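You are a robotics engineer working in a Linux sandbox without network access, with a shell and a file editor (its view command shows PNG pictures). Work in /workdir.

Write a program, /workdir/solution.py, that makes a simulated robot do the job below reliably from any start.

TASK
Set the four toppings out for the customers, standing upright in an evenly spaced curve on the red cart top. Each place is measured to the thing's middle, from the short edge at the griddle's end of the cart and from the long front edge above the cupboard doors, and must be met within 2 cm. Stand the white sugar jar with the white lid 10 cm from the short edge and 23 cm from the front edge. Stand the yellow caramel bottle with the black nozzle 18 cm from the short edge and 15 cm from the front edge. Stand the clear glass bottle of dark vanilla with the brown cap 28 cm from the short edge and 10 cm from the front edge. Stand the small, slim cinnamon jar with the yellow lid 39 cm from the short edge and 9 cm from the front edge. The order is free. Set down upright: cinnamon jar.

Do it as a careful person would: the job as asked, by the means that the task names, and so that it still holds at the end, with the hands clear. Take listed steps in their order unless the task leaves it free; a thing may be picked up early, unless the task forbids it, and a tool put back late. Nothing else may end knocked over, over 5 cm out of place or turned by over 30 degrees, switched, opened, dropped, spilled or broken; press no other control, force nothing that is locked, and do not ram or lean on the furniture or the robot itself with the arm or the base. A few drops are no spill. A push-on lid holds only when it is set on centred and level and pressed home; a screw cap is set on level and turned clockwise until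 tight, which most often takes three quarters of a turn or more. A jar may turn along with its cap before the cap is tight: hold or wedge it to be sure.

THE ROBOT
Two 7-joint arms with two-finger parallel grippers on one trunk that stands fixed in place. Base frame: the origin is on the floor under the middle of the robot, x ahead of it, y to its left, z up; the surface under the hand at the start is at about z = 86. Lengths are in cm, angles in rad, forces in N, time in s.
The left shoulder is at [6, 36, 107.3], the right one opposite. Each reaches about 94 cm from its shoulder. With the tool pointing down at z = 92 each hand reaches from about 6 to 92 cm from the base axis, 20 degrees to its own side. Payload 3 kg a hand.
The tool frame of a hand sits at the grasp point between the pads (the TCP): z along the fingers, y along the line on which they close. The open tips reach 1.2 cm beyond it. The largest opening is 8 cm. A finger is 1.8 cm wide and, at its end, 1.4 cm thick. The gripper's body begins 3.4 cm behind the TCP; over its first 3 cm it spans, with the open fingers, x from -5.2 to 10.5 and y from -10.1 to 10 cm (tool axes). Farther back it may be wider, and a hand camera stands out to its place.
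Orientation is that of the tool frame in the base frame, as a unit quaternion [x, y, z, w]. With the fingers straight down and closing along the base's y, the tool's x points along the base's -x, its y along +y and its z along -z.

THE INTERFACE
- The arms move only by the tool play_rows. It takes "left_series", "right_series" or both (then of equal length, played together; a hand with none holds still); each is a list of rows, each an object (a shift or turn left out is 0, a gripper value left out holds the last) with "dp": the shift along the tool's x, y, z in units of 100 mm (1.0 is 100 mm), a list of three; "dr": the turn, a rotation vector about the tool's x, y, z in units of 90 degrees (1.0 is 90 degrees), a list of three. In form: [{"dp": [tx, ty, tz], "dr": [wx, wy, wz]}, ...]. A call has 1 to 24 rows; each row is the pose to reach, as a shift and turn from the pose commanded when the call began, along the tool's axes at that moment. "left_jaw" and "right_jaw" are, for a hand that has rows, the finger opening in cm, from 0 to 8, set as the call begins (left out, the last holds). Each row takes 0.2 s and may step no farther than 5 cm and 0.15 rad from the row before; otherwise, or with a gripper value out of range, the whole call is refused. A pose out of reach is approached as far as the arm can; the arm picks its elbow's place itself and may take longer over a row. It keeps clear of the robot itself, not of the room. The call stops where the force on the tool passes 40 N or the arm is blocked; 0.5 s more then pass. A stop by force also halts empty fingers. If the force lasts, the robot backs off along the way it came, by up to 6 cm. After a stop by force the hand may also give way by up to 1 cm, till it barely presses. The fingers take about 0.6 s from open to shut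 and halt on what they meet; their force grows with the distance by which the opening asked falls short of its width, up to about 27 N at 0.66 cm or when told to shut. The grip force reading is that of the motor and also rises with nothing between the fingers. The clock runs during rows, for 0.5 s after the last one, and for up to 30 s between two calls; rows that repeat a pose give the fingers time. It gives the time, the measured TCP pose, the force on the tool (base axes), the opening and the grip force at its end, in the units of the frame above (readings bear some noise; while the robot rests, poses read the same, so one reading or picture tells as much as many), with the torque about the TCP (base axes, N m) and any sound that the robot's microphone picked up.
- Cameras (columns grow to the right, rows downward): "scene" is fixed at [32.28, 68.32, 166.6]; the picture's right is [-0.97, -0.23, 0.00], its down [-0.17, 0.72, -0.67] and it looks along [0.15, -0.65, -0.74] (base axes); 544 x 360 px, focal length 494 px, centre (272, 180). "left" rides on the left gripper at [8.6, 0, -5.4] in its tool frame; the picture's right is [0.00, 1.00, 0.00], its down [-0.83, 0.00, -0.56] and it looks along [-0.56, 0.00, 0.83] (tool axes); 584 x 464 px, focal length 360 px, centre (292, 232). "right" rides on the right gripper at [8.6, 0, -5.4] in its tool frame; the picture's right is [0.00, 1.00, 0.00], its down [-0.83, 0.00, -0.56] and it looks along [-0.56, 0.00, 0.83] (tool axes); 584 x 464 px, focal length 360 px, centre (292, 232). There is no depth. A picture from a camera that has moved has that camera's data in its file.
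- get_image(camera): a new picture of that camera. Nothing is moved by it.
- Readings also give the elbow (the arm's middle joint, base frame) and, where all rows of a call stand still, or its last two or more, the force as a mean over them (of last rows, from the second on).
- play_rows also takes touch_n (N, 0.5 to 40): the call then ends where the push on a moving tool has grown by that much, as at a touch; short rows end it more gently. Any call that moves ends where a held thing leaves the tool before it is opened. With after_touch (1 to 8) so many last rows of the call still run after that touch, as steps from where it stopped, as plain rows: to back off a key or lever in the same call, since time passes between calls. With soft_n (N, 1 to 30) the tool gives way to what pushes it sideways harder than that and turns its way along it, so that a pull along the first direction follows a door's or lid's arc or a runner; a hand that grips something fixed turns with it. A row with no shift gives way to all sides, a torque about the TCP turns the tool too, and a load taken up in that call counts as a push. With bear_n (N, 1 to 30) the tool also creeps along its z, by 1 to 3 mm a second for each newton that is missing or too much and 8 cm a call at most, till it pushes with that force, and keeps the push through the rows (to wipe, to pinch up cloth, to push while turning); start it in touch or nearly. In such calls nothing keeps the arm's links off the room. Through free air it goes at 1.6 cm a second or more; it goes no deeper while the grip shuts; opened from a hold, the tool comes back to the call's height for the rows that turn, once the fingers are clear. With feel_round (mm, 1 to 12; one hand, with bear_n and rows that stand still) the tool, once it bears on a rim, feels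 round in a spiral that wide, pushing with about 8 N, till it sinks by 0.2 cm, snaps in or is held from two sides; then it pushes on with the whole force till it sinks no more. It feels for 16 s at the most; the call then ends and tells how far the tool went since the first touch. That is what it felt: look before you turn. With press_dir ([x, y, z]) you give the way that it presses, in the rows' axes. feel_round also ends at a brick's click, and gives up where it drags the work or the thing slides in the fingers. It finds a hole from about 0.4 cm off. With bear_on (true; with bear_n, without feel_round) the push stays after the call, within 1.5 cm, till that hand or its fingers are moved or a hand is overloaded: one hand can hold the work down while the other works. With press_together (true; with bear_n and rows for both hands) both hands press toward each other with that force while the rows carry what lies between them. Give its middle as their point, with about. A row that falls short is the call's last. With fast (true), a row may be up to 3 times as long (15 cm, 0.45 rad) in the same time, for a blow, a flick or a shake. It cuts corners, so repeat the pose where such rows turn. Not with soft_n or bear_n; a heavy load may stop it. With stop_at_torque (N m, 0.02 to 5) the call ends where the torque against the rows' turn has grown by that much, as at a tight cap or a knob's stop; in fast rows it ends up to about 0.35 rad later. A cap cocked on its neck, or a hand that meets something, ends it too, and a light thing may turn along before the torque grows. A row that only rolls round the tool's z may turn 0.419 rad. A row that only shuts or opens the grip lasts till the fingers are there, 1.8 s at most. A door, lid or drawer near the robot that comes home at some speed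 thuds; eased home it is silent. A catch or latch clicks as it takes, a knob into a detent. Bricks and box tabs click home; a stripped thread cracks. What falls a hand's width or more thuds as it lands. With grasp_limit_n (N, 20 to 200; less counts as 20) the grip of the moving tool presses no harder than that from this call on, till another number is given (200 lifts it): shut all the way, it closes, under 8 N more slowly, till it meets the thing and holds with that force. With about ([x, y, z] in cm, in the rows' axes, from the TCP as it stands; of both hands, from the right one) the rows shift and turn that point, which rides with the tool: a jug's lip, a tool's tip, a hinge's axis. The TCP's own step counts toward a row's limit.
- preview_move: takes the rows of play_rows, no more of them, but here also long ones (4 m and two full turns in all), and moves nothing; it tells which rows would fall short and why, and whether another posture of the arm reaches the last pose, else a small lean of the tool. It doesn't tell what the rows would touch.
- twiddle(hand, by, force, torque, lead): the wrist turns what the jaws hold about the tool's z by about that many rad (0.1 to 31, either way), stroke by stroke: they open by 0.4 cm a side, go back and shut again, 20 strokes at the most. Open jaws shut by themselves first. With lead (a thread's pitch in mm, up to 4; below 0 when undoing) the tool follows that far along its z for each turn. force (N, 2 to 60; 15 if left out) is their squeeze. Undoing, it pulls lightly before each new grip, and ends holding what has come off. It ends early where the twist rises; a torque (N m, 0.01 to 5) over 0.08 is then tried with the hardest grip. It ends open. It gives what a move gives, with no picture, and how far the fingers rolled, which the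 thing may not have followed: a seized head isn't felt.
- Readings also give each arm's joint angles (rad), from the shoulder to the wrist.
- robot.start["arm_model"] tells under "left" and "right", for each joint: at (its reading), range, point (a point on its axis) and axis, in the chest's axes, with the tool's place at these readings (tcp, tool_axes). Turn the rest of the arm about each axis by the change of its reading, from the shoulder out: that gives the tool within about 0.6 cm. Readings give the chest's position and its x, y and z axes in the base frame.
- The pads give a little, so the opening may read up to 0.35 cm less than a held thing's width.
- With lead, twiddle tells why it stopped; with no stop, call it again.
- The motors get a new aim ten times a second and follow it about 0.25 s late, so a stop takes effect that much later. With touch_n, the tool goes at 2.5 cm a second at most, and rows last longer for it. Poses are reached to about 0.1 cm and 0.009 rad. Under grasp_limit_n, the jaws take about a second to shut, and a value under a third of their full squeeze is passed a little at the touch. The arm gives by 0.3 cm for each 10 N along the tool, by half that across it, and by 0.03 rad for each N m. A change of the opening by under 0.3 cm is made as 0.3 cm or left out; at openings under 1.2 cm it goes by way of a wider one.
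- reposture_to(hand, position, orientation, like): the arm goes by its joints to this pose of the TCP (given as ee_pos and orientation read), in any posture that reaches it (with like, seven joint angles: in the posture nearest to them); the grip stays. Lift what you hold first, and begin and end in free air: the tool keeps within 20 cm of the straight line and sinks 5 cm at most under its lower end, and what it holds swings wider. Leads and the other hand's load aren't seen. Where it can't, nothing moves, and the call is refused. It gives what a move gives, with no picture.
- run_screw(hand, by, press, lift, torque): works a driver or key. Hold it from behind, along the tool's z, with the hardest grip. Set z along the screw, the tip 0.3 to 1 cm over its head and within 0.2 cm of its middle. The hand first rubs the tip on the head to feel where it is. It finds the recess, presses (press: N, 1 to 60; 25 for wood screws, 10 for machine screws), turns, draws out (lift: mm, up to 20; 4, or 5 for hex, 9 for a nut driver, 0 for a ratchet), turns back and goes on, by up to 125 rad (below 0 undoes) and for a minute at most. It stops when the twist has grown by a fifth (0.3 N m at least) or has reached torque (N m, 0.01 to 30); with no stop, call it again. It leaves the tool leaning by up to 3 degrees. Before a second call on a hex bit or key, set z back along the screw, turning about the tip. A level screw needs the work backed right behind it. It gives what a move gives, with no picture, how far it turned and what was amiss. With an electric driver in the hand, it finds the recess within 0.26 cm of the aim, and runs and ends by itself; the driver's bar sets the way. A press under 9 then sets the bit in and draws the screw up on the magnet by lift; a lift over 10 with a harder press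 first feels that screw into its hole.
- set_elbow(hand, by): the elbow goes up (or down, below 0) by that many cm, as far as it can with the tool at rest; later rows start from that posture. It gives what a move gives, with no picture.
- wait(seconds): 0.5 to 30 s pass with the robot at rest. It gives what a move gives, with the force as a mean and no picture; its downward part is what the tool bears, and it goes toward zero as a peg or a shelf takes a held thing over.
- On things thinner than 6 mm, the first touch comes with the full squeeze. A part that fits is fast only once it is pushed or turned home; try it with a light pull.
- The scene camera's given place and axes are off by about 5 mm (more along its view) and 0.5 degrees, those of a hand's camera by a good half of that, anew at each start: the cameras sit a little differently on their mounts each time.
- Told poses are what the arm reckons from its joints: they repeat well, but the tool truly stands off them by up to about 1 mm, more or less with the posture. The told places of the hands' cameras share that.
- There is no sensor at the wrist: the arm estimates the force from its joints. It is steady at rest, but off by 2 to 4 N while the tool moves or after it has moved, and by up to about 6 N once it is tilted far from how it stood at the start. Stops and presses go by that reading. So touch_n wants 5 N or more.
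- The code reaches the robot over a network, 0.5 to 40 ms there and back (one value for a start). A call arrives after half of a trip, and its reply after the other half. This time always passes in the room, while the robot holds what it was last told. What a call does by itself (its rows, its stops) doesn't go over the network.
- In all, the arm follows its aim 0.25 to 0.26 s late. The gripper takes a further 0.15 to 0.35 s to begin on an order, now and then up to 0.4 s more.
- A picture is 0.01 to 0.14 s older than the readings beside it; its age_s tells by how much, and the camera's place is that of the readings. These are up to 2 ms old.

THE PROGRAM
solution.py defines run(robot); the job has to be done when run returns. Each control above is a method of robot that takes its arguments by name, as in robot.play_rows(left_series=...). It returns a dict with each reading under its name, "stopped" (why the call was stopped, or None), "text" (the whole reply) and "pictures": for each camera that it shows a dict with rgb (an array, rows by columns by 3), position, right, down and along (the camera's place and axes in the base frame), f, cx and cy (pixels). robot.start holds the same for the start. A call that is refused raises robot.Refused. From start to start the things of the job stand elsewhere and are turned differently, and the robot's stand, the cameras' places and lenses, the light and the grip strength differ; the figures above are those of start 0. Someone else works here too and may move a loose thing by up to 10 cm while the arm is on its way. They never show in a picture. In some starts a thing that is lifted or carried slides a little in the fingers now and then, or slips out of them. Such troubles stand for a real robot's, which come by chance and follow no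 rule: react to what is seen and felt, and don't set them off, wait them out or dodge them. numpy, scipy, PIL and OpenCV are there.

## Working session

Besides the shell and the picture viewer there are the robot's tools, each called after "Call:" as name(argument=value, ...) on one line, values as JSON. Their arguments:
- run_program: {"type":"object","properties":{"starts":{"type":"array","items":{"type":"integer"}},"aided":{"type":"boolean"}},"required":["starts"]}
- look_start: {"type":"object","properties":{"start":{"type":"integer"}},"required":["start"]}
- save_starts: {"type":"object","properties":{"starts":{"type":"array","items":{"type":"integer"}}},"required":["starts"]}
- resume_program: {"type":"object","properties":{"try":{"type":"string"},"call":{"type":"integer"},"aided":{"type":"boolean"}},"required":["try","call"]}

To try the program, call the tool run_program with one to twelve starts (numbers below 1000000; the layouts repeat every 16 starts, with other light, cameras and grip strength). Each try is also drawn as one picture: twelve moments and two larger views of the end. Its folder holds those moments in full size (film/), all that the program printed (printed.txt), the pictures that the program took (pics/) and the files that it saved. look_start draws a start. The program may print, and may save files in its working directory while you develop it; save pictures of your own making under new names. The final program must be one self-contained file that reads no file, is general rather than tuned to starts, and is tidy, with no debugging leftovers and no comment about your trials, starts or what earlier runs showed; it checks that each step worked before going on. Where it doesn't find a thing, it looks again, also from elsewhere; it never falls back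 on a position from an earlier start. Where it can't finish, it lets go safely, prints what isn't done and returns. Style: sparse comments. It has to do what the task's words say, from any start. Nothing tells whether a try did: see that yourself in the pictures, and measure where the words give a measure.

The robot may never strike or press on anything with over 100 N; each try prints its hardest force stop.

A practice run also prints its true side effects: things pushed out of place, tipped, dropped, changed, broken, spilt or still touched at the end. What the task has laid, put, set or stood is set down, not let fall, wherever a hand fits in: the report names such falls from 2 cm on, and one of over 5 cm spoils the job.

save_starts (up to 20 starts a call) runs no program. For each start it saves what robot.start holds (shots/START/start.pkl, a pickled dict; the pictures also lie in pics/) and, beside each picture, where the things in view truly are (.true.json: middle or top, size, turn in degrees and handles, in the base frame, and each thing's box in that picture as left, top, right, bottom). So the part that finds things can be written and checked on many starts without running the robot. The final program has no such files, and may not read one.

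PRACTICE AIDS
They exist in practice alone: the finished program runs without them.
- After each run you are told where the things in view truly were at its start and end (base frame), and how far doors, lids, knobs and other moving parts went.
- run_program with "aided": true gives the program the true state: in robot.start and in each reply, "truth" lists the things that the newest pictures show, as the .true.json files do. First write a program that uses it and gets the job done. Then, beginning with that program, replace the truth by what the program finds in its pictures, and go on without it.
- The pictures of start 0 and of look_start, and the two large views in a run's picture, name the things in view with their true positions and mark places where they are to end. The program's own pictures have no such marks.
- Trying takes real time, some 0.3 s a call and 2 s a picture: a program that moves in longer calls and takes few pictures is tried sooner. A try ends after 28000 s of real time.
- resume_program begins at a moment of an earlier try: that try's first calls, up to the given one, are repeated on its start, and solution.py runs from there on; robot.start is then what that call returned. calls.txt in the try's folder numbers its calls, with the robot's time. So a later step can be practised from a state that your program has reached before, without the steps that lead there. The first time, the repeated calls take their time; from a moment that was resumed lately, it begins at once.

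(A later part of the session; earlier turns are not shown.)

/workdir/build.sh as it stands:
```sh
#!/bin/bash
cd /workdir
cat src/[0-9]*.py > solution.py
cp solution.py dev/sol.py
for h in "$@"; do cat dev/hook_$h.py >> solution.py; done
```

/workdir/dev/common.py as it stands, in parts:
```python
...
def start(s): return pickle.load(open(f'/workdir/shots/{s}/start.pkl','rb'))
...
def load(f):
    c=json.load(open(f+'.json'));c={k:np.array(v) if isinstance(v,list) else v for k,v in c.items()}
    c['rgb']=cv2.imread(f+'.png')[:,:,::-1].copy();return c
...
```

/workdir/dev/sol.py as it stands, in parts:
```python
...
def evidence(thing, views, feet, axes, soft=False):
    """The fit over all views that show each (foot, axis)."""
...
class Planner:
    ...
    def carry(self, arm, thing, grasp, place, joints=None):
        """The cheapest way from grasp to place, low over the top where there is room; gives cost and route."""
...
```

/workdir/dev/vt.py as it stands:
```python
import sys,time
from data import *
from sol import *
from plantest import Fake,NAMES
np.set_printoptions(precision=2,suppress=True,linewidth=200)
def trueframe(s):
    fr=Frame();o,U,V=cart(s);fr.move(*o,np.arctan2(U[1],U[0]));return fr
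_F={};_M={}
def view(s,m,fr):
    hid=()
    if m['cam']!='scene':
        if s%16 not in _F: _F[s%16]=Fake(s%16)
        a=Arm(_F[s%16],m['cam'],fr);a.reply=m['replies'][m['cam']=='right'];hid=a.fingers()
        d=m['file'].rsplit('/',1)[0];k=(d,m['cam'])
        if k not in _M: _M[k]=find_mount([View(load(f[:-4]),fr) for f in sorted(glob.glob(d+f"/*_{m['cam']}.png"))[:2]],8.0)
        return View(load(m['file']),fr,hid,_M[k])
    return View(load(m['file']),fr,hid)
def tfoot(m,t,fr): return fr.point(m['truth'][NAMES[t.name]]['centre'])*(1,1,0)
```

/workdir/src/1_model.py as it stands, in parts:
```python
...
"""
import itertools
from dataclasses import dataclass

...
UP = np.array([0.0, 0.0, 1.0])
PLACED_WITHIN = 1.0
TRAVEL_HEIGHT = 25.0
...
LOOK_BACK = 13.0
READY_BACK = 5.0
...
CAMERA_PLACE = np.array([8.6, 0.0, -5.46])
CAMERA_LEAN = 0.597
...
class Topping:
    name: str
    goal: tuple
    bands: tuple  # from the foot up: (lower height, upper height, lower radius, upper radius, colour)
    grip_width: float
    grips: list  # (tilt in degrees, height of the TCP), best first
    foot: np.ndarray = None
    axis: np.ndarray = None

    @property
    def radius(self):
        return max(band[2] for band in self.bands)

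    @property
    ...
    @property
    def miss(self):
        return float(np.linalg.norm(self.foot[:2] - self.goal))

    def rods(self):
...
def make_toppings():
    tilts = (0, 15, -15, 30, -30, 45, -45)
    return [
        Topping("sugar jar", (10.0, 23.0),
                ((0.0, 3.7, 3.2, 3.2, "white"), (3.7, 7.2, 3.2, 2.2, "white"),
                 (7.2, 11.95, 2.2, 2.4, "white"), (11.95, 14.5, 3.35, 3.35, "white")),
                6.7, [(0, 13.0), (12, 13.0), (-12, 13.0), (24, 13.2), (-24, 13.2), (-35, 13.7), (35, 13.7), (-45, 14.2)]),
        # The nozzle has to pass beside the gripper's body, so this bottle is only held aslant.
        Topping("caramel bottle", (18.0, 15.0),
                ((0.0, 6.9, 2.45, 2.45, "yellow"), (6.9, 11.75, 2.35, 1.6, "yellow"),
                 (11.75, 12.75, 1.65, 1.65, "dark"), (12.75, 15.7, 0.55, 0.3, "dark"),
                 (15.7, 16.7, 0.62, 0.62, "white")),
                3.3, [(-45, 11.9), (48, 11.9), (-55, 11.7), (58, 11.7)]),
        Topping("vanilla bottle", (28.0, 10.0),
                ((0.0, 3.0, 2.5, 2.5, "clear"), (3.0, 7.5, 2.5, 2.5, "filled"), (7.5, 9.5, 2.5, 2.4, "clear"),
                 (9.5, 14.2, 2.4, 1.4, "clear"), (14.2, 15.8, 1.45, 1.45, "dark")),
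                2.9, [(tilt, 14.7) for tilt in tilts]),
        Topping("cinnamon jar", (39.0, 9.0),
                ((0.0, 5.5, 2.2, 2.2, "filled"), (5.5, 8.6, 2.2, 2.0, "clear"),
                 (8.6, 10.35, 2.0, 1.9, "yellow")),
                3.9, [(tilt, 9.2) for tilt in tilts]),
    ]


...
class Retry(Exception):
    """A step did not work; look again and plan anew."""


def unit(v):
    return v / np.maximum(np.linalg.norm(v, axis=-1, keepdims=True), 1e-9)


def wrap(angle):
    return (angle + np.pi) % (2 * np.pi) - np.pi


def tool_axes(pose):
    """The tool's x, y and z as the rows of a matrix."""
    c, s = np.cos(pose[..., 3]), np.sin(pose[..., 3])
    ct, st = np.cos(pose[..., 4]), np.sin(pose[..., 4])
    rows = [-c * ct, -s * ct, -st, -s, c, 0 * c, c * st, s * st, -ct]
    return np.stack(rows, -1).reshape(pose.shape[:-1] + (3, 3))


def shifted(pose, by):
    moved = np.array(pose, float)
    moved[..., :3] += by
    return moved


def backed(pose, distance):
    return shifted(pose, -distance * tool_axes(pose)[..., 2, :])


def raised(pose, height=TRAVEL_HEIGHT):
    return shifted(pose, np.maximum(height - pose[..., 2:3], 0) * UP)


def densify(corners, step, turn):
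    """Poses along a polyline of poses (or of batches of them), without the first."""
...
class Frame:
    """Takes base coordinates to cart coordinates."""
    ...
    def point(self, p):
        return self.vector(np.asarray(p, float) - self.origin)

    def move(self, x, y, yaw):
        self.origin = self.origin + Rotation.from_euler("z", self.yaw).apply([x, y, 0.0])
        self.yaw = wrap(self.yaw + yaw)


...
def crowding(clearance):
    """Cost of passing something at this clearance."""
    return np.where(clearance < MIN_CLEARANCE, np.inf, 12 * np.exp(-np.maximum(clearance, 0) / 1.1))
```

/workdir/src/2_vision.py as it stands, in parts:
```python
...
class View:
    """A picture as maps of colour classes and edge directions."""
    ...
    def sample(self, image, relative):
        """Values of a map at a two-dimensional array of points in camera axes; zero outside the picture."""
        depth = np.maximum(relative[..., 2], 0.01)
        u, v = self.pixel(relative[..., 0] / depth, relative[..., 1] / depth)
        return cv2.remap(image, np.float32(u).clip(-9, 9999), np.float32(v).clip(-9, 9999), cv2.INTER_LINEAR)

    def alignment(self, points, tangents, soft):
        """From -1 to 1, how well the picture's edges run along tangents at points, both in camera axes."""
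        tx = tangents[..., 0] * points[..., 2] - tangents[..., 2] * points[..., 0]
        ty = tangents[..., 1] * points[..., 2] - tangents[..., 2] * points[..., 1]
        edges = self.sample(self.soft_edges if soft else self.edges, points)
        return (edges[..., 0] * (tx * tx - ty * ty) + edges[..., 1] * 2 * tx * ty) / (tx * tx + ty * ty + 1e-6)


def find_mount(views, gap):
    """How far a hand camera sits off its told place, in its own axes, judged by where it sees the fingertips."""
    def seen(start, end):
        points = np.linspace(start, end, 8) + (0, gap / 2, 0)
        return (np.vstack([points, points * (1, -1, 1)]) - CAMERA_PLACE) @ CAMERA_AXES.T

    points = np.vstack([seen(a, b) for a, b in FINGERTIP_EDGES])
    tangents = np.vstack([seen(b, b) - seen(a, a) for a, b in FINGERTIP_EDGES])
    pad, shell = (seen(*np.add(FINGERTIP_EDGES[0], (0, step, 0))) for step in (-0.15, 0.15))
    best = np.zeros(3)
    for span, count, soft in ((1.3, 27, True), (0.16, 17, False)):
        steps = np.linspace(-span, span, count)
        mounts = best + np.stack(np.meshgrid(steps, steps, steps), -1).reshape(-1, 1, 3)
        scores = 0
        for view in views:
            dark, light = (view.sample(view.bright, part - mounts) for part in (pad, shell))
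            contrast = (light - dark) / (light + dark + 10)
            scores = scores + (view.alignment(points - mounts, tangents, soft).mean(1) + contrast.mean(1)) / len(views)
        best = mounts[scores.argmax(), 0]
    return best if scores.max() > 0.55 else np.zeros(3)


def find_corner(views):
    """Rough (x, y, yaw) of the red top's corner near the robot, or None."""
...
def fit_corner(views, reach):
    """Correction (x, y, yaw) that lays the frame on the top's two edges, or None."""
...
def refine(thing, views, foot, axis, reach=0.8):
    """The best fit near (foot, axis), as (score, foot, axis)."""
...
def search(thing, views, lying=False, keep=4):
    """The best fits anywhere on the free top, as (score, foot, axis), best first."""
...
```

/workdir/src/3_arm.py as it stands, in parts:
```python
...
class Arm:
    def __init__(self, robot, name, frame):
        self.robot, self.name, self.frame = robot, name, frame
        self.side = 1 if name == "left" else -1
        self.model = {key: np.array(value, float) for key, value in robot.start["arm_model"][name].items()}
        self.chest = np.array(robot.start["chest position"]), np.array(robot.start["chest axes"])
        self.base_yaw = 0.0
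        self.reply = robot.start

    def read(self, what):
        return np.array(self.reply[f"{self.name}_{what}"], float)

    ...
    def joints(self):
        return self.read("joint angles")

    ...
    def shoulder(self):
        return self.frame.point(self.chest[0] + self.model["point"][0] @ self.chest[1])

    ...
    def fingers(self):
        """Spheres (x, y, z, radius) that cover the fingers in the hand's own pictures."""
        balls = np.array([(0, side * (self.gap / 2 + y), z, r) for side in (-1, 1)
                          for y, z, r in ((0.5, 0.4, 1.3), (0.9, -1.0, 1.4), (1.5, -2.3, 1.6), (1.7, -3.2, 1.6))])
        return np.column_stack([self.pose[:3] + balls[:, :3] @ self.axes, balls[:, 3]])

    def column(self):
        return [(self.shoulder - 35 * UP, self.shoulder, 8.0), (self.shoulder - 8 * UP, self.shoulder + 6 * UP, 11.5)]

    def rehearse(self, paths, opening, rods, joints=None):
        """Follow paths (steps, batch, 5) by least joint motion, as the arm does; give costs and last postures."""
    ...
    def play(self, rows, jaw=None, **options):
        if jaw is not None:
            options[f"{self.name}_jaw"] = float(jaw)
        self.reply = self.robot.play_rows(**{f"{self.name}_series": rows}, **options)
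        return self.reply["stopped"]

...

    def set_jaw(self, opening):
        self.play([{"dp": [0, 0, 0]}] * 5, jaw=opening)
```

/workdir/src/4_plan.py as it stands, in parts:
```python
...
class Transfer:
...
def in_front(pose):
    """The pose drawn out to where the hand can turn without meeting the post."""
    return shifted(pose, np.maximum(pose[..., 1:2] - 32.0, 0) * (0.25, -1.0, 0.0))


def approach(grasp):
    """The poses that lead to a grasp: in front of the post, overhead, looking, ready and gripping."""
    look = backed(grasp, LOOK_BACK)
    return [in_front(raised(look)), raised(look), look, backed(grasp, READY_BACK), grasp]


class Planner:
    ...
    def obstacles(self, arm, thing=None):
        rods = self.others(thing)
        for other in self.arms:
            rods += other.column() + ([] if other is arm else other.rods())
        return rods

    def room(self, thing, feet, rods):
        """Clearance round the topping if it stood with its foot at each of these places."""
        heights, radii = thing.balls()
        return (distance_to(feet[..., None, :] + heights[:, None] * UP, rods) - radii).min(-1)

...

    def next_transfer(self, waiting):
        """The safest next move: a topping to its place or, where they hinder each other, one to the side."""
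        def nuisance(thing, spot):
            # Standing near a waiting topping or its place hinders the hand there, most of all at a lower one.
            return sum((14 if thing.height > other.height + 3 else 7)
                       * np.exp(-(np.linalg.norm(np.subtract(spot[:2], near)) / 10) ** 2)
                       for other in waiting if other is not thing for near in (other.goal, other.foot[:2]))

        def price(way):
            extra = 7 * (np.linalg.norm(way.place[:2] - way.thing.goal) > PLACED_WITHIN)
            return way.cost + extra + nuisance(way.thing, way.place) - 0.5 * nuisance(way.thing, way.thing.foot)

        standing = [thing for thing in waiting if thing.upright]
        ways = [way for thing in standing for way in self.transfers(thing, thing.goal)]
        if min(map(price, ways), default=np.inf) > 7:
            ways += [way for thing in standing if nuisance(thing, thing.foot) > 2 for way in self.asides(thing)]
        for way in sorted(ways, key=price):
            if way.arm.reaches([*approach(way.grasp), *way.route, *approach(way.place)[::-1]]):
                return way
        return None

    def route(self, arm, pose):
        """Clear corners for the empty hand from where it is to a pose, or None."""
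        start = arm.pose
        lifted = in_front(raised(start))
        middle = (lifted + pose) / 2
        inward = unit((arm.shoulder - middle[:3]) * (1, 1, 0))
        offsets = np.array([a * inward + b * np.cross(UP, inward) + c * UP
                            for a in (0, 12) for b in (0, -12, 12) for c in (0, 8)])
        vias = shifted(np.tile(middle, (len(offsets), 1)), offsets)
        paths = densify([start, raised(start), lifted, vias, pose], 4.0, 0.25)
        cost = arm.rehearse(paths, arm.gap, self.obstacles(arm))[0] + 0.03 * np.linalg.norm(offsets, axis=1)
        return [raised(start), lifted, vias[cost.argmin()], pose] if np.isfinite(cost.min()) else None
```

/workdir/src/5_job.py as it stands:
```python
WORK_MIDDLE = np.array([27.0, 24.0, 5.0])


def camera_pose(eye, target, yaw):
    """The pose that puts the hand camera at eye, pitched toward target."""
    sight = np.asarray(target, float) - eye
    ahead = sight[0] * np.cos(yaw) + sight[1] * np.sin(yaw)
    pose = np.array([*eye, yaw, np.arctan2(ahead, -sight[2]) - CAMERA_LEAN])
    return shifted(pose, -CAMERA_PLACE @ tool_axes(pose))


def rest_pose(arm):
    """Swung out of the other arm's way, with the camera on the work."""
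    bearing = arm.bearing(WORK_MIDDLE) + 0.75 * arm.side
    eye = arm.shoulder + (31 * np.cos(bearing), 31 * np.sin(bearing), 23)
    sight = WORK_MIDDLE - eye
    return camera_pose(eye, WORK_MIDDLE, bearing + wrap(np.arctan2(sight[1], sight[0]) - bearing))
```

```bash
cd /workdir && python - <<'E'
p='src/1_model.py';s=open(p).read()
s=s.replace('PLACED_WITHIN = 1.0','PLACED_WITHIN = 0.8')
s=s.replace('''    grip_width: float
''','''    sure: float  # the picture match from which it counts as seen
    grip_width: float
''')
s=s.replace("                6.7, [(0, 13.0), (12, 13.0), (-12, 13.0), (24, 13.2), (-24, 13.2), (-35, 13.7), (35, 13.7), (-45, 14.2)]),","""                0.3, 6.7, [(0, 13.0), (12, 13.0), (-12, 13.0), (24, 13.2), (-24, 13.2),
                           (-35, 13.7), (35, 13.7), (-45, 14.2)]),""")
s=s.replace("                3.3, [(-45","                0.22, 3.3, [(-45").replace("                2.9, [(tilt","                0.38, 2.9, [(tilt").replace("                3.9, [(tilt","                0.38, 3.9, [(tilt")
s=s.replace('''    def miss(self):
        return float(np.linalg.norm(self.foot[:2] - self.goal))
''','''    def placed(self):
        return self.foot is not None and self.upright and np.linalg.norm(self.foot[:2] - self.goal) < PLACED_WITHIN

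    def moved(self, foot, axis, by):
        """Whether (foot, axis) is farther than that from what was known."""
        return self.foot is None or np.linalg.norm(foot - self.foot) > by or axis @ self.axis < 0.98
''')
s=s.replace('''    """A step did not work; look again and plan anew."""
''','''    """A step did not work; look again and plan anew."""


class Unfinished(Exception):
    """The job cannot go on."""
''')
open(p,'w').write(s)

p='src/2_vision.py';s=open(p).read()
s=s.rstrip()+'''


def recognise(things, views, margin=1.0, fallen=True):
    """The (foot, axis) of each topping that the views show surely; no two share a spot."""
    fits = []
    for thing in things:
        found = search(thing, views)
        if thing.foot is not None:
            found.append(refine(thing, views, thing.foot, thing.axis))
        if fallen and max(fit[0] for fit in found) < 1.2 * thing.sure:
            found += search(thing, views, lying=True)
        fits += [(score / thing.sure, thing, foot, axis) for score, foot, axis in found]
    seen, taken = {}, []
    for certainty, thing, foot, axis in sorted(fits, key=lambda fit: -fit[0]):
        middle = (foot + axis * thing.height / 2)[:2]
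        if certainty >= margin and thing not in seen and all(np.linalg.norm(middle - spot) > 3.5 for spot in taken):
            seen[thing] = foot, axis
            taken.append(middle)
    return seen


'''
open(p,'w').write(s)

p='src/3_arm.py';s=open(p).read()
s=s.replace('''        self.reply = robot.start
''','''        self.reply = robot.start
        self.mount = find_mount(View(robot.start["pictures"][name], frame), self.gap)
''')
s=s.replace('''    def column(self):''','''    def look(self):
        picture = self.robot.get_image(camera=self.name)["pictures"][self.name]
        return View(picture, self.frame, self.fingers(), self.mount)

    def column(self):''')
s=s.replace('''    def set_jaw(self, opening):
        self.play([{"dp": [0, 0, 0]}] * 5, jaw=opening)
''','''    def go(self, *corners, **options):
        """Like move, but it has to arrive."""
        stopped = self.move(*corners, **options)
        if stopped or np.linalg.norm((self.pose - corners[-1])[:3]) > 1.0:
            raise Retry(stopped or f"the {self.name} hand fell short")

    def set_jaw(self, opening):
        self.play([{"dp": [0, 0, 0]}] * 5, jaw=opening)

    def straighten(self):
        """Bring the elbow back over the arm if it has wandered to the side."""
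        if abs(self.joints[2]) > 0.3:
            like = [-self.side * (self.bearing(self.pose) + self.frame.yaw), -0.7, 0.0, 2.2, 0.3, 1.5, -1.2]
            with contextlib.suppress(self.robot.Refused):
                self.reply = self.robot.reposture_to(hand=self.name, position=self.read("ee_pos").tolist(),
                                                     orientation=self.read("orientation").tolist(), like=like)
''')
open(p,'w').write(s)

p='src/2_vision.py';s=open(p).read()
s=s.replace("def find_mount(views, gap):","def find_mount(view, gap):")
s=s.replace('''        scores = 0
        for view in views:
            dark, light = (view.sample(view.bright, part - mounts) for part in (pad, shell))
            contrast = (light - dark) / (light + dark + 10)
            scores = scores + (view.alignment(points - mounts, tangents, soft).mean(1) + contrast.mean(1)) / len(views)
''','''        dark, light = (view.sample(view.bright, part - mounts) for part in (pad, shell))
        scores = view.alignment(points - mounts, tangents, soft).mean(1) + ((light - dark) / (light + dark + 10)).mean(1)
''')
open(p,'w').write(s)
p='src/1_model.py';s=open(p).read()
s=s.replace('import itertools\n','import contextlib\nimport itertools\n')
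open(p,'w').write(s)
p='dev/vt.py';s=open(p).read()
s=s.replace('''find_mount([View(load(f[:-4]),fr) for f in sorted(glob.glob(d+f"/*_{m['cam']}.png"))[:2]],8.0)''','''find_mount(View(load(d+f"/000_{m['cam']}"),fr),8.0)''')
s=s.replace('''        a=Arm(_F[s%16],m['cam'],fr);a.reply''','''        if (s%16,m['cam']) not in _F: _F[s%16,m['cam']]=Arm(_F[s%16],m['cam'],fr)
        a=_F[s%16,m['cam']];a.frame=fr;a.reply''')
open(p,'w').write(s)

p='src/4_plan.py';s=open(p).read()
s=s.replace('''    def next_transfer(self, waiting):''','''    def rightings(self, thing):
        """Ways to take a fallen topping by its cap and swing it upright where it lies."""
        height = thing.grips[0][1]
        heading = np.arctan2(thing.axis[1], thing.axis[0])
        found = []
        for arm, tilt, turns in itertools.product(self.arms, np.radians((48, 60, -62, -75)), (-1, 0, 1)):
            bearing = arm.bearing(thing.foot)
            yaw = bearing + wrap(heading + np.pi * (tilt < 0) - bearing) + 2 * np.pi * turns
            if not -4.0 < arm.side * (yaw - bearing) < 2.4:
                continue
            grasp = np.array([*(thing.foot + height * thing.axis), yaw, tilt - np.sign(tilt) * np.pi / 2])
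            for along in np.linspace(thing.radius, thing.height - thing.radius, 3):
                spot = np.maximum((thing.foot + along * thing.axis) * (1, 1, 0), (4, 4, 0))
                place = np.array([*spot[:2], height, yaw, tilt])
                route = np.array([shifted(grasp, 1.5 * UP), shifted((grasp + place) / 2, (3 + 0.2 * height) * UP),
                                  shifted(place, 3 * UP)])
                path = densify([arm.pose, *approach(grasp), *route, *approach(place)[::-1]], 4.0, 0.25)
                cost = arm.rehearse(path[:, None], thing.opening, self.obstacles(arm, thing))[0][0]
                cost += crowding(self.room(thing, spot, self.others(thing)))
                if np.isfinite(cost):
                    found.append(Transfer(cost, thing, arm, grasp, route, place))
        return found

    def next_transfer(self, waiting):''')
s=s.replace('''        for way in sorted(ways, key=price):
''','''        ways += [way for thing in waiting if not thing.upright for way in self.rightings(thing)]
        for way in sorted(ways, key=lambda way: (way.thing.upright, price(way))):
''')
open(p,'w').write(s)

open('src/5_job.py','w').write('''WORK_MIDDLE = np.array([27.0, 24.0, 5.0])
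FIRST_LOOKS = ((36.0, 22.0, 49.0, 0.0, -0.3), (36.0, 36.0, 49.0, 0.5, -0.2), (28.0, 22.0, 49.0, 0.0, -0.6))
MAIN_SPOTS = ((18.0, 16.0), (46.0, 14.0), (12.0, 42.0))
FURTHER_SPOTS = ((66.0, 14.0), (28.0, 30.0), (11.0, 58.0))
MAX_ROUNDS = 30


def camera_pose(eye, target, yaw):
    """The pose that puts the hand camera at eye, pitched toward target."""
    sight = np.asarray(target, float) - eye
    ahead = sight[0] * np.cos(yaw) + sight[1] * np.sin(yaw)
    pose = np.array([*eye, yaw, np.arctan2(ahead, -sight[2]) - CAMERA_LEAN])
    return shifted(pose, -CAMERA_PLACE @ tool_axes(pose))


def rest_pose(arm):
    """Swung out of the other arm's way, with the camera on the work."""
    bearing = arm.bearing(WORK_MIDDLE) + 0.75 * arm.side
    eye = arm.shoulder + (31 * np.cos(bearing), 31 * np.sin(bearing), 23)
    sight = WORK_MIDDLE - eye
    return camera_pose(eye, WORK_MIDDLE, bearing + wrap(np.arctan2(sight[1], sight[0]) - bearing))


class Job:
    def __init__(self, robot):
        self.robot, self.frame = robot, Frame()
        self.arms = [Arm(robot, name, self.frame) for name in ("left", "right")]
        self.things = make_toppings()
        self.planner = Planner(self.arms, self.things)

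    def rest(self, busy=None):
        """Swing all arms but the busy one out of the way."""
        for arm in self.arms:
            pose = rest_pose(arm)
            if arm is busy or np.linalg.norm(arm.pose - pose) < 3:
                continue
            route = self.planner.route(arm, pose)
            if route is None or arm.move(*route):
                arm.move(raised(arm.pose), in_front(raised(arm.pose)), pose, step=2.0, touch_n=12)
            if np.linalg.norm(arm.pose[:3] - pose[:3]) < 10:
                arm.straighten()

    def look_at(self, spot):
        """A list with the view of a spot from as nearly overhead as a hand gets, or an empty one."""
        target = np.array([*spot, 0.0])
        arms = sorted(self.arms, key=lambda arm: abs(np.linalg.norm(arm.shoulder[:2] - spot) - 50))
        for lean, arm, swing in itertools.product((0.15, 0.45, 0.7), arms, (0.0, 0.6, -0.6)):
            yaw = arm.bearing(spot) + swing
            eye = target + 42 * (UP - np.tan(lean) * np.array([np.cos(yaw), np.sin(yaw), 0]))
            self.rest(busy=arm)
            route = self.planner.route(arm, camera_pose(eye, target, yaw), limit=3.0)
            if route is not None and not arm.move(*route):
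                return [arm.look()]
        return []

    def find_cart(self):
        """Lay the frame on the cart's corner; gives the views taken on the way."""
        views = []
        for pose in FIRST_LOOKS:
            for arm in self.arms:
                arm.move(np.multiply(pose, (1, arm.side, 1, arm.side, 1)))
                views.append(arm.look())
            scene = View(self.robot.get_image(camera="scene")["pictures"]["scene"], self.frame)
            corner = find_corner([*views, scene])
            if corner is not None:
                break
        else:
            raise Unfinished("the red cart top was not found")
        self.frame.move(*corner)
        for count, spot in enumerate(MAIN_SPOTS + FURTHER_SPOTS, 1):
            views += self.look_at(spot)
            for reach in (5.0, 2.0):
                fit = fit_corner(views, reach)
                if fit is not None:
                    self.frame.move(*fit)
            if fit is not None and count >= len(MAIN_SPOTS):
                return views
        raise Unfinished("the edges of the cart top could not be measured")

    def survey(self, spots=(), views=()):
        """Find the toppings anew: from over the spots, from rest, and from elsewhere while one is missing."""
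        views = [*views, *(view for spot in spots for view in self.look_at(spot))]
        self.rest()
        views += [arm.look() for arm in self.arms]
        others = [spot for spot in MAIN_SPOTS + FURTHER_SPOTS if spot not in spots]
        while True:
            seen = recognise(self.things, views, fallen=len(views) > 3)
            missing = [thing for thing in self.things if thing not in seen]
            if not missing or not others:
                break
            if missing[0].foot is not None:
                others.sort(key=lambda spot: -np.linalg.norm(missing[0].foot[:2] - spot))
            views += self.look_at(others.pop())
        self.rest()
        for thing in self.things:
            if thing not in seen:
                thing.foot = None
            elif thing.moved(*seen[thing], by=0.7):
                thing.foot, thing.axis = seen[thing]

    def confirm(self, thing, view):
        """Measure a topping from close by; it has to be about where it was expected."""
        score, foot, axis = refine(thing, [view], thing.foot, thing.axis, 1.8)
        if score < 0.9 * thing.sure:
            raise Retry(f"the {thing.name} is not where it was expected")
        strayed = thing.moved(foot, axis, by=1.2)
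        thing.foot, thing.axis = foot, axis
        if strayed:
            raise Retry(f"the {thing.name} stands a little off")

    def pick(self, way):
        arm, thing = way.arm, way.thing
        height = way.place[2]
        front, overhead, look, ready, grasp = approach(way.grasp)
        arm.go(front, overhead, jaw=thing.opening)
        seen = recognise(self.things, [each.look() for each in self.arms], margin=1.25, fallen=False)
        for other, place in seen.items():
            if other.foot is not None and other.upright and other.moved(*place, by=2.0):
                raise Retry(f"the {other.name} has been moved")
        arm.go(look)
        for pose in (ready, grasp):
            self.confirm(thing, arm.look())
            arm.go(shifted(pose, thing.foot + height * thing.axis - grasp[:3]), step=1.0, touch_n=10)
        arm.set_jaw(0)
        if not self.holds(arm, thing):
            raise Retry(f"the fingers did not close on the {thing.name}")

    def holds(self, arm, thing):
        return abs(arm.gap - thing.grip_width + 0.1) < 0.6

    def set_down(self, arm, place):
        """Lower the held topping until the top bears it; it may hang lower than it was gripped."""
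        if arm.pose[2] > place[2] + 3.5:
            arm.move(shifted(place, 3.0 * UP), step=0.5, touch_n=8)
        for _ in range(4):
            before = arm.pose[2]
            arm.move(shifted(place, -1.0 * UP), step=0.2, touch_n=5)
            if arm.pose[2] < place[2] + 0.3 or before - arm.pose[2] < 0.4:
                return

    def transfer(self, way):
        arm, thing = way.arm, way.thing
        try:
            self.pick(way)
            grasp = arm.pose
            lifted = raised(grasp, way.route[0, 2])
            for corners in ([lifted], way.route[1:]):
                stopped = arm.move(*corners, step=1.5, turn=0.06)
                thing.foot, thing.axis = arm.pose[:3] * (1, 1, 0), UP
                if stopped:
                    arm.set_jaw(0)
                if stopped or not self.holds(arm, thing):
                    raise Retry(stopped or f"the {thing.name} slipped out")
        finally:
            self.let_go(way)
        arm.go(backed(arm.pose, LOOK_BACK - READY_BACK), step=2.5)
        self.confirm(thing, arm.look())

    def let_go(self, way):
        """Set down what the hand holds, open it and draw it back."""
        arm, thing = way.arm, way.thing
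        if self.holds(arm, thing):
            self.set_down(arm, shifted(arm.pose, (way.place[2] - arm.pose[2]) * UP))
        for _ in range(3):
            if arm.gap < thing.opening - 0.4:
                arm.set_jaw(thing.opening)
        if arm.pose[2] < thing.height + 4:
            arm.move(backed(arm.pose, READY_BACK), step=1.5)

    def work(self):
        self.survey(views=self.find_cart())
        idle = 0
        for _ in range(MAX_ROUNDS):
            if all(thing.placed for thing in self.things):
                return
            way = self.planner.next_transfer([t for t in self.things if t.foot is not None and not t.placed])
            idle = 0 if way else idle + 1
            if idle > 2:
                raise Unfinished("no safe move is left")
            try:
                if way is None:
                    raise Retry("nothing in sight can be moved")
                self.transfer(way)
                thorough = all(thing.placed for thing in self.things)
            except (Retry, self.robot.Refused) as trouble:
                print(f"Looking again: {trouble}")
                thorough = True
            self.survey(MAIN_SPOTS if thorough else ())


def run(robot):
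    job = Job(robot)
    try:
        job.work()
    except (Unfinished, robot.Refused) as trouble:
        print(f"Stopping: {trouble}")
    for thing in job.things:
        if thing.foot is None:
            print(f"NOT DONE: the {thing.name} was not found")
        else:
            print(f"{'Done' if thing.placed else 'NOT DONE'}: the {thing.name} {'stands' if thing.upright else 'lies'} "
                  f"{thing.foot[0]:.1f} cm from the short edge and {thing.foot[1]:.1f} cm from the front edge")
''')
p='src/4_plan.py';s=open(p).read()
s=s.replace("def route(self, arm, pose):","def route(self, arm, pose, limit=np.inf):").replace("pose] if np.isfinite(cost.min()) else None","pose] if cost.min() < limit else None")
open(p,'w').write(s)
E
cat dev/plantest.py dev/pt.sh; cat runs/006_start19/calls.txt | head -20
```

```text
import sys,time
from common import *
import sol
from sol import *
NAMES={'sugar jar':'sugar jar','caramel bottle':'caramel sauce bottle','vanilla bottle':'vanilla bottle','cinnamon jar':'cinnamon jar'}
class Fake:
    class Refused(Exception): pass
    def __init__(s,n): s.start=start(n)
    def preview_move(s,**k): return {'text':'ok'}
def goto(arm,*corners):
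    path=densify([arm.pose,*corners],4,0.12)
    c,q=arm.rehearse(path[:,None],8,[])
    _,_,tcp,ax=arm.forward(q);R=Rotation.from_euler('z',arm.frame.yaw)
    arm.reply=dict(arm.reply);n=arm.name
    arm.reply[n+'_joint angles']=q[0];arm.reply[n+'_ee_pos']=R.apply(tcp[0])+arm.frame.origin
    arm.reply[n+'_orientation']=(R*Rotation.from_matrix(ax[0].T)).as_quat();arm.base_yaw=path[-1,3]+arm.frame.yaw
    return c[0]
def elbow_up(arm):
    q=arm.joints[None];pose=arm.pose
    for k in range(60):
        P,S,tcp,ax=arm.forward(q);J=np.concatenate([np.cross(S,tcp[:,None]-P)/100,S],2)[0]
        n=np.linalg.svd(J.T)[2][-1];g=np.cross(S[0,:3],P[0,3]-P[0,:3])[:,2]@n[:3]
        q=arm.rehearse(pose[None,None],8,[],q+np.clip(g*.03,-.08,.08)*n)[1]
        if abs(g)<.1: break
    arm.reply[arm.name+'_joint angles']=q[0]
def setup(s):
    rb=Fake(s%16);fr=Frame();arms=[Arm(rb,n,fr) for n in ('left','right')]
    for a in arms: goto(a,np.array([36,22*a.side,49,0,-0.3]))
    o,U,V=cart(s);fr.move(*o,np.arctan2(U[1],U[0]))
    things=make_toppings();T=truth(s%16)
    for t in things: t.foot=np.r_[tocart(s,T[NAMES[t.name]]['centre']),0];t.axis=UP
    P=Planner(arms,things)
    for a in arms: goto(a,*P.route(a,rest_pose(a)));elbow_up(a);a.q0=a.joints
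    return arms,things,P
def shove(P,t,rng):
    while True:
        a=rng.uniform(0,7);f=t.foot+rng.uniform(4,10)*np.array([np.cos(a),np.sin(a),0])
        if f[:2].min()>3 and P.room(t,f,P.others(t))>0.5: t.foot=f;return
if __name__=='__main__':
  for s in range(int(sys.argv[1]),int(sys.argv[2])):
    arms,things,P=setup(s);t0=time.time();out=[]
    if s>=16:
        rng=np.random.default_rng(s);t=things[rng.integers(4)];shove(P,t,rng);out.append(f'[{t.name[:3]}@{t.foot[0]:.0f},{t.foot[1]:.0f}]')
    for k in range(8):
        w=[t for t in things if t.miss>1]
        if not w: break
        m=P.next_transfer(w)
        if m is None: out.append('NOPLAN '+str([t.name for t in w]));break
        rods=P.obstacles(m.arm,m.thing);pa=densify([m.grasp,*m.route,m.place],1,.1)
        cl=[hand_clearance(densify(approach(m.grasp),1,.1),m.thing.opening,rods).min(),hand_clearance(pa,m.thing.grip_width,rods).min(),hand_clearance(densify(approach(m.place),1,.1),m.thing.opening,rods).min(),P.room(m.thing,pa[:,:3]-m.grasp[2]*UP,rods).min()]
        goto(m.arm,*approach(m.grasp),*m.route,*approach(m.place)[::-1]);m.thing.foot=np.r_[m.place[:2],0]
        r=P.route(m.arm,rest_pose(m.arm))
        if r is None: out.append('NOHOME'+str(m.arm.joints.round(2)));r=[rest_pose(m.arm)]
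        goto(m.arm,*r);m.arm.reply[m.arm.name+'_joint angles']=m.arm.q0
        out.append(f"{m.thing.name[:3]}{'' if m.thing.miss<1 else '-ASIDE'} {m.arm.name[0]} c{m.cost:.0f} {'pcdr'[np.argmin(cl)]}{min(cl):.1f} t{np.degrees(m.grasp[4]):.0f}"+(f" H{m.route[0,2]-m.grasp[2]:.0f}" if m.route[0,2]-m.grasp[2]>4 else ''))
    print(s,' | '.join(out),f'{time.time()-t0:.0f}s',flush=True)
export OMP_NUM_THREADS=1 OPENBLAS_NUM_THREADS=1; cd /workdir/dev; m=$((($1+$2)/2)); (python3 plantest.py $1 $m > a.txt 2>&1 & python3 plantest.py $m $2 > b.txt 2>&1; wait); cat a.txt b.txt
1 2.1 s play_rows
2 4.5 s play_rows
3 4.5 s get_image
4 4.5 s get_image
5 4.5 s get_image
6 7.5 s play_rows
7 9.1 s reposture_to
8 11.4 s play_rows
9 11.4 s get_image
10 14.5 s play_rows
11 14.5 s get_image
12 14.5 s get_image
13 14.5 s get_image
14 16.6 s preview_move
15 19.5 s play_rows
16 19.5 s get_image
17 20.6 s play_rows
18 20.6 s get_image
19 20.7 s get_image
20 23.2 s play_rows
```

```bash
cd /workdir && python - <<'E'
p='src/3_arm.py';s=open(p).read()
s=s.replace('''        self.base_yaw = 0.0
''','''        self.base_yaw = 0.0
        self.shut = False
''')
s=s.replace('''            options[f"{self.name}_jaw"] = float(jaw)
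''','''            options[f"{self.name}_jaw"], self.shut = float(jaw), jaw == 0
''')
s=s.replace('''    def straighten(self):''','''    def holds(self, thing):
        return self.shut and -0.7 < self.gap - thing.grip_width < 0.5

    def set_down(self, place):
        """Lower what is held until the top bears it; it may hang lower than it was gripped."""
        if self.pose[2] > place[2] + 3.5:
            self.move(shifted(place, 3.0 * UP), step=0.5, touch_n=8)
        for _ in range(4):
            before = self.pose[2]
            self.move(shifted(place, -1.0 * UP), step=0.2, touch_n=5)
            if self.pose[2] < place[2] + 0.3 or before - self.pose[2] < 0.4:
                return

    def straighten(self):''')
open(p,'w').write(s)
p='src/5_job.py';s=open(p).read()
a=s.index('    def holds(self, arm, thing):');b=s.index('    def work(self):')
s=s[:a]+'''    def carry(self, way):
        arm = way.arm
        for corners in ([raised(arm.pose, way.route[0, 2])], way.route[1:]):
            arm.go(*corners, step=1.5, turn=0.06)
            if not arm.holds(way.thing):
                raise Retry(f"the {way.thing.name} has slipped")

    def let_go(self, way):
        """Set down what is between the fingers, where it is or else where it came from, and draw back."""
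        arm, thing = way.arm, way.thing
        if arm.shut:
            arm.set_jaw(0)
            below = shifted(arm.pose, (way.place[2] - arm.pose[2]) * UP)
            foot = below[:3] * (1, 1, 0)
            if abs(below[4] - way.place[4]) < 0.1 and self.planner.room(thing, foot, self.planner.others(thing)) > -1:
                thing.foot, thing.axis = foot, UP
            elif arm.gap > 0.3:
                below = way.grasp
                arm.move(raised(below, arm.pose[2]), step=1.5, turn=0.06)
            if arm.gap > 0.3 and arm.pose[2] > below[2] + 0.3:
                arm.set_down(below)
            arm.set_jaw(thing.opening)
            if arm.gap < thing.opening - 0.5:
                arm.set_jaw(8)
        if arm.pose[2] < thing.height + 4:
            arm.move(backed(arm.pose, READY_BACK), step=1.5)

    def transfer(self, way):
        try:
            self.pick(way)
            self.carry(way)
        finally:
            self.let_go(way)
        way.arm.go(backed(way.place, LOOK_BACK), step=2.5)
        self.confirm(way.thing, way.arm.look())

'''+s[b:]
s=s.replace("if not self.holds(arm, thing):","if not arm.holds(thing):")
open(p,'w').write(s)
open('dev/hook_log.py','w').write('''

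import pickle, time, traceback
NAMES={'sugar jar':'sugar jar','caramel bottle':'caramel sauce bottle','vanilla bottle':'vanilla bottle','cinnamon jar':'cinnamon jar'}
LOG=open('log.txt','w');META=[];TRUE={};JOBS=[];TAG=['first']
np.set_printoptions(precision=2,suppress=True,linewidth=200)
def log(*a): print(*a,file=LOG,flush=True)
def true_mid(t): return JOBS[0].frame.point(TRUE[NAMES[t.name]]['centre']) if NAMES[t.name] in TRUE else np.full(3,np.nan)
def err(t,foot,axis): return np.linalg.norm((foot+axis*t.height/2-true_mid(t))[:2])
class Spy:
    def __init__(s,r): s.r=r;s.eat(r.start,True)
    def __getattr__(s,k): return getattr(s.r,k)
    def eat(s,r,quiet=False):
        for t in r.get('truth',[]):
            o=TRUE.get(t['name']);TRUE[t['name']]=t
            if o and (t['name'] in NAMES.values() or t['name'] in('ladle','paper tray','paper napkin','red syrup cap','yellow oil cap')) and (np.linalg.norm(np.subtract(o['centre'],t['centre'])[:2])>0.25 or abs(o['tilt']-t['tilt'])>2):
                log('    TRUE',t['name'],JOBS[0].frame.point(o['centre']),'->',JOBS[0].frame.point(t['centre']),'tilt',t['tilt'])
    def get_image(s,camera):
        r=s.r.get_image(camera=camera);s.eat(r)
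        META.append(dict(tag=TAG[0],cam=camera,truth=dict(TRUE),fresh=[t['name'] for t in r.get('truth',[])],frame=(JOBS[0].frame.origin,JOBS[0].frame.yaw),replies=[{k:v for k,v in a.reply.items() if k not in('pictures','truth')} for a in JOBS[0].arms]))
        return r
    def play_rows(s,**k):
        try: r=s.r.play_rows(**k)
        except s.r.Refused as e: log('REFUSED',e);raise
        n='left' if 'left_series' in k else 'right'
        log('  mv',n[0],r['t'],len(k[n+'_series']),{a:b for a,b in k.items() if 'series' not in a} or '',JOBS[0].frame.point(r[n+'_ee_pos']),'gap',r[n+'_finger_gap'],r[n+'_contact_force'],[l[:150] for l in r['text'].split('\\n') if not l.startswith(('left_','right_','chest','t:'))and 'allow' not in l] or '')
        return r
    def reposture_to(s,**k):
        r=s.r.reposture_to(**k);log('  reposture',k['hand'],r['t'],r['stopped']);return r
def wrapm(cls,name,before=None,after=None):
    f=getattr(cls,name)
    def g(*a,**k):
        if before: before(*a,**k)
        r=f(*a,**k)
        if after: after(r,*a,**k)
        return r
    setattr(cls,name,g)
wrapm(Job,'__init__',before=lambda j,r:JOBS.insert(0,j))
wrapm(Job,'find_cart',after=lambda r,j:log('frame',j.frame.origin,np.degrees(j.frame.yaw).round(2),'views',len(r),[a.mount for a in j.arms]))
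wrapm(Job,'look_at',before=lambda j,s:TAG.insert(0,'spot'),after=lambda r,j,s:log(' look_at',s,[v.eye for v in r]))
wrapm(Job,'survey',before=lambda j,*a,**k:TAG.insert(0,'survey'))
wrapm(Job,'pick',before=lambda j,w:TAG.insert(0,'pick '+w.thing.name))
wrapm(Job,'let_go',before=lambda j,w:TAG.insert(0,'done '+w.thing.name))
def _c(j,t,v):
    sc,f,a=refine(t,[v],t.foot,t.axis,1.8);log(' confirm',t.name[:3],f'{sc:.2f}',f[:2],f'e{err(t,f,a):.2f}')
wrapm(Job,'confirm',before=_c)
wrapm(Planner,'next_transfer',after=lambda m,p,w:log('PLAN',*((m.thing.name,m.arm.name,round(m.cost,1),m.grasp,m.place,m.route[1]) if m else ['none'])))
_rec=recognise
def recognise(things,views,**k):
    t0=time.process_time();r=_rec(things,views,**k)
    log(' seen',len(views),k,*[f'{t.name[:3]} {evidence(t,views,r[t][0][None],r[t][1])[0]:.2f}{"" if r[t][1][2]>.9 else " LYING"} e{err(t,*r[t]):.1f}' if t in r else t.name[:3]+' -' for t in things],f'{time.process_time()-t0:.0f}s')
    return r
_run=run
def run(robot):
    try: _run(Spy(robot))
    except Exception: print(traceback.format_exc()[-700:])
    pickle.dump(META,open('meta.pkl','wb'))
''')
E
sed -i 's/t.miss>1/not t.placed/; s/m.thing.miss<1/m.thing.placed/' dev/plantest.py; ./build.sh log
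bash dev/pt.sh 0 2
```

```text
0 van r c2 r6.7 t0 | car l c3 c3.4 t-45 | cin l c7 p2.6 t0 | sug l c6 r1.8 t-24 6s
1 cin r c4 c4.5 t-30 | car r c2 p3.9 t-45 | sug r c4 r1.8 t0 | van r c5 r2.7 t-30 4s
```

Call:
run_program(starts=[33,36], aided=true)

```text
start 33: the program ran to its end; ended at 72 s after 44 calls; force stops 0; side effects: none; picture: runs/007_start33/film.png
truly, at the start (base frame, cm): vanilla bottle middle [26.3, -67.5, 93.7], turned -175.0 degrees; caramel sauce bottle middle [47.1, -25.4, 92.1], turned 104.0 degrees; sugar jar middle [76.6, -28.5, 92.8], turned 21.0 degrees; cinnamon jar middle [36.7, -43.3, 91.0], turned 30.0 degrees; lid middle [36.7, -43.3, 95.4], turned 30.0 degrees; brown vanilla cap middle [26.3, -67.5, 100.9], turned -175.0 degrees; black nozzle cap middle [47.1, -25.4, 100.2], turned 104.0 degrees; ladle middle [51.3, -71.9, 104.6], turned -140.0 degrees; paper tray middle [65.4, -39.7, 98.1], turned -86.0 degrees; paper tray middle [65.4, -39.7, 97.9], turned -86.0 degrees; paper tray middle [65.4, -39.7, 97.7], turned -86.0 degrees; paper tray middle [65.4, -39.7, 97.5], turned -86.0 degrees; paper tray middle [65.4, -39.7, 97.3], turned -86.0 degrees; paper tray middle [65.4, -39.7, 97.1], turned -86.0 degrees; paper tray pack middle [65.4, -39.7, 94.0], turned -86.0 degrees; paper tray pack middle [65.4, -39.7, 88.7], turned -86.0 degrees
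truly, at the end (base frame, cm): vanilla bottle middle [26.3, -67.5, 93.7], turned -175.0 degrees; cart front strip top [32.0, -131.0, 86.0], turned -90.0 degrees; caramel sauce bottle middle [47.1, -25.4, 92.1], turned 104.0 degrees; sugar jar middle [76.6, -28.5, 92.8], turned 21.0 degrees; cinnamon jar middle [28.4, -56.5, 91.0], turned 61.0 degrees; black nozzle cap middle [47.1, -25.4, 100.2], turned 104.0 degrees; paper tray middle [65.4, -39.7, 98.1], turned -86.0 degrees; paper tray middle [65.4, -39.7, 97.9], turned -86.0 degrees; paper tray middle [65.4, -39.7, 97.7], turned -86.0 degrees; paper tray middle [65.4, -39.7, 97.5], turned -86.0 degrees; paper tray middle [65.4, -39.7, 97.3], turned -86.0 degrees; paper tray middle [65.4, -39.7, 97.1], turned -86.0 degrees; paper tray pack middle [65.4, -39.7, 94.0], turned -86.0 degrees; white sugar lid middle [76.6, -28.5, 99.4], turned 21.0 degrees; paper tray pack middle [65.4, -39.7, 88.7], turned -86.0 degrees; paper napkin middle [87.2, -33.7, 91.8], its own corners [[81.0, -27.9, 91.8], [81.4, -40.0, 91.8], [93.5, -39.5, 91.8], [93.1, -27.4, 91.8]], 100% lying open
truly, parts that move: thermostat dial turns from 0 (shut) to 240 (open) degrees: 0 at the start, 0 to 0 on the way, 0 at the end; griddle power switch turns from -14 (shut) to 14 (open) degrees: -14 at the start, -14 to -14 on the way, -14 at the end
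s"][self.name]
              ~~~~~~~~~~~~~~~~~~~~^^^^^^^^^^^^^^^^^^
  File "solution.py", line 1070, in get_image
    r=s.r.get_image(camera=camera);s.eat(r)
                                   ~~~~~^^^
  File "solution.py", line 1067, in eat
    if o and (t['name'] in NAMES.values() or t['name'] in('ladle','paper tray','paper napkin','red syrup cap','yellow oil cap')) and (np.linalg.norm(np.subtract(o['centre'],t['centre'])[:2])>0.25 or abs(o['tilt']-t['tilt'])>2):
                                                                                                                                                                                                           ~^^^^^^^^
KeyError: 'tilt'

start 36: the program ran to its end; ended at 153 s after 90 calls; force stops 0; side effects: none; picture: runs/007_start36/film.png
truly, at the start (base frame, cm): vanilla bottle middle [28.4, -10.1, 93.7], turned 166.0 degrees; caramel sauce bottle middle [54.5, 16.4, 92.1], turned -92.0 degrees; sugar jar middle [81.6, 11.5, 92.8], turned 21.0 degrees; cinnamon jar middle [44.5, -3.2, 91.0], turned -149.0 degrees; black nozzle cap middle [54.5, 16.4, 100.2], turned -92.0 degrees; ladle middle [56.3, -32.0, 104.6], turned -140.0 degrees; thermostat dial middle [50.7, -33.5, 93.3], turned to 0.0 degrees (shut 0.0, open 240.0); brown vanilla cap middle [28.4, -10.1, 100.9], turned 166.0 degrees; lid middle [44.5, -3.2, 95.4], turned -149.0 degrees; griddle power switch middle [51.4, -45.0, 93.4], turned to -14.0 degrees (shut -14.0, open 14.0); white sugar lid middle [81.6, 11.5, 99.4], turned 21.0 degrees; paper tray middle [70.4, 0.3, 98.1], turned -86.0 degrees; paper tray middle [70.4, 0.3, 97.9], turned -86.0 degrees; paper tray middle [70.4, 0.3, 97.7], turned -86.0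 degrees; paper tray middle [70.4, 0.3, 97.5], turned -86.0 degrees; paper tray middle [70.4, 0.3, 97.3], turned -86.0 degrees
truly, at the end (base frame, cm): vanilla bottle middle [34.5, -5.6, 93.7], turned 174.0 degrees; cart front strip top [37.0, -91.0, 86.0], turned -90.0 degrees; caramel sauce bottle middle [39.4, 4.4, 92.1], turned -8.0 degrees; sugar jar middle [81.6, 11.5, 92.8], turned 21.0 degrees; cinnamon jar middle [33.1, -16.6, 91.0], turned -169.0 degrees; white sugar lid middle [81.6, 11.5, 99.4], turned 21.0 degrees; paper tray middle [70.4, 0.3, 98.1], turned -86.0 degrees; paper tray middle [70.4, 0.3, 97.9], turned -86.0 degrees; paper tray middle [70.4, 0.3, 97.7], turned -86.0 degrees; paper tray middle [70.4, 0.3, 97.5], turned -86.0 degrees; paper tray middle [70.4, 0.3, 97.3], turned -86.0 degrees; paper tray middle [70.4, 0.3, 97.1], turned -86.0 degrees; paper tray pack middle [70.4, 0.3, 94.0], turned -86.0 degrees; red syrup cap middle [93.5, -6.7, 104.9], turned 18.0 degrees; paper napkin middle [92.2, 6.3, 91.8], its own corners [[86.0, 12.1, 91.8], [86.4, 0.0, 91.8], [98.5, 0.4, 91.8], [98.1, 12.5, 91.8]], 100% lying open; paper napkin middle [92.2, 6.4, 91.7], its own corners [[86.3, 12.5, 91.7], [86.1, 0.4, 91.7], [98.2, 0.2, 91.7], [98.4, 12.3, 91.7]], 100% lying open
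truly, parts that move: thermostat dial turns from 0 (shut) to 240 (open) degrees: 0 at the start, 0 to 0 on the way, 0 at the end; griddle power switch turns from -14 (shut) to 14 (open) degrees: -14 at the start, -14 to -14 on the way, -14 at the end
s"][self.name]
              ~~~~~~~~~~~~~~~~~~~~^^^^^^^^^^^^^^^^^^
  File "solution.py", line 1070, in get_image
    r=s.r.get_image(camera=camera);s.eat(r)
                                   ~~~~~^^^
  File "solution.py", line 1067, in eat
    if o and (t['name'] in NAMES.values() or t['name'] in('ladle','paper tray','paper napkin','red syrup cap','yellow oil cap')) and (np.linalg.norm(np.subtract(o['centre'],t['centre'])[:2])>0.25 or abs(o['tilt']-t['tilt'])>2):
                                                                                                                                                                                                           ~^^^^^^^^
KeyError: 'tilt'
```

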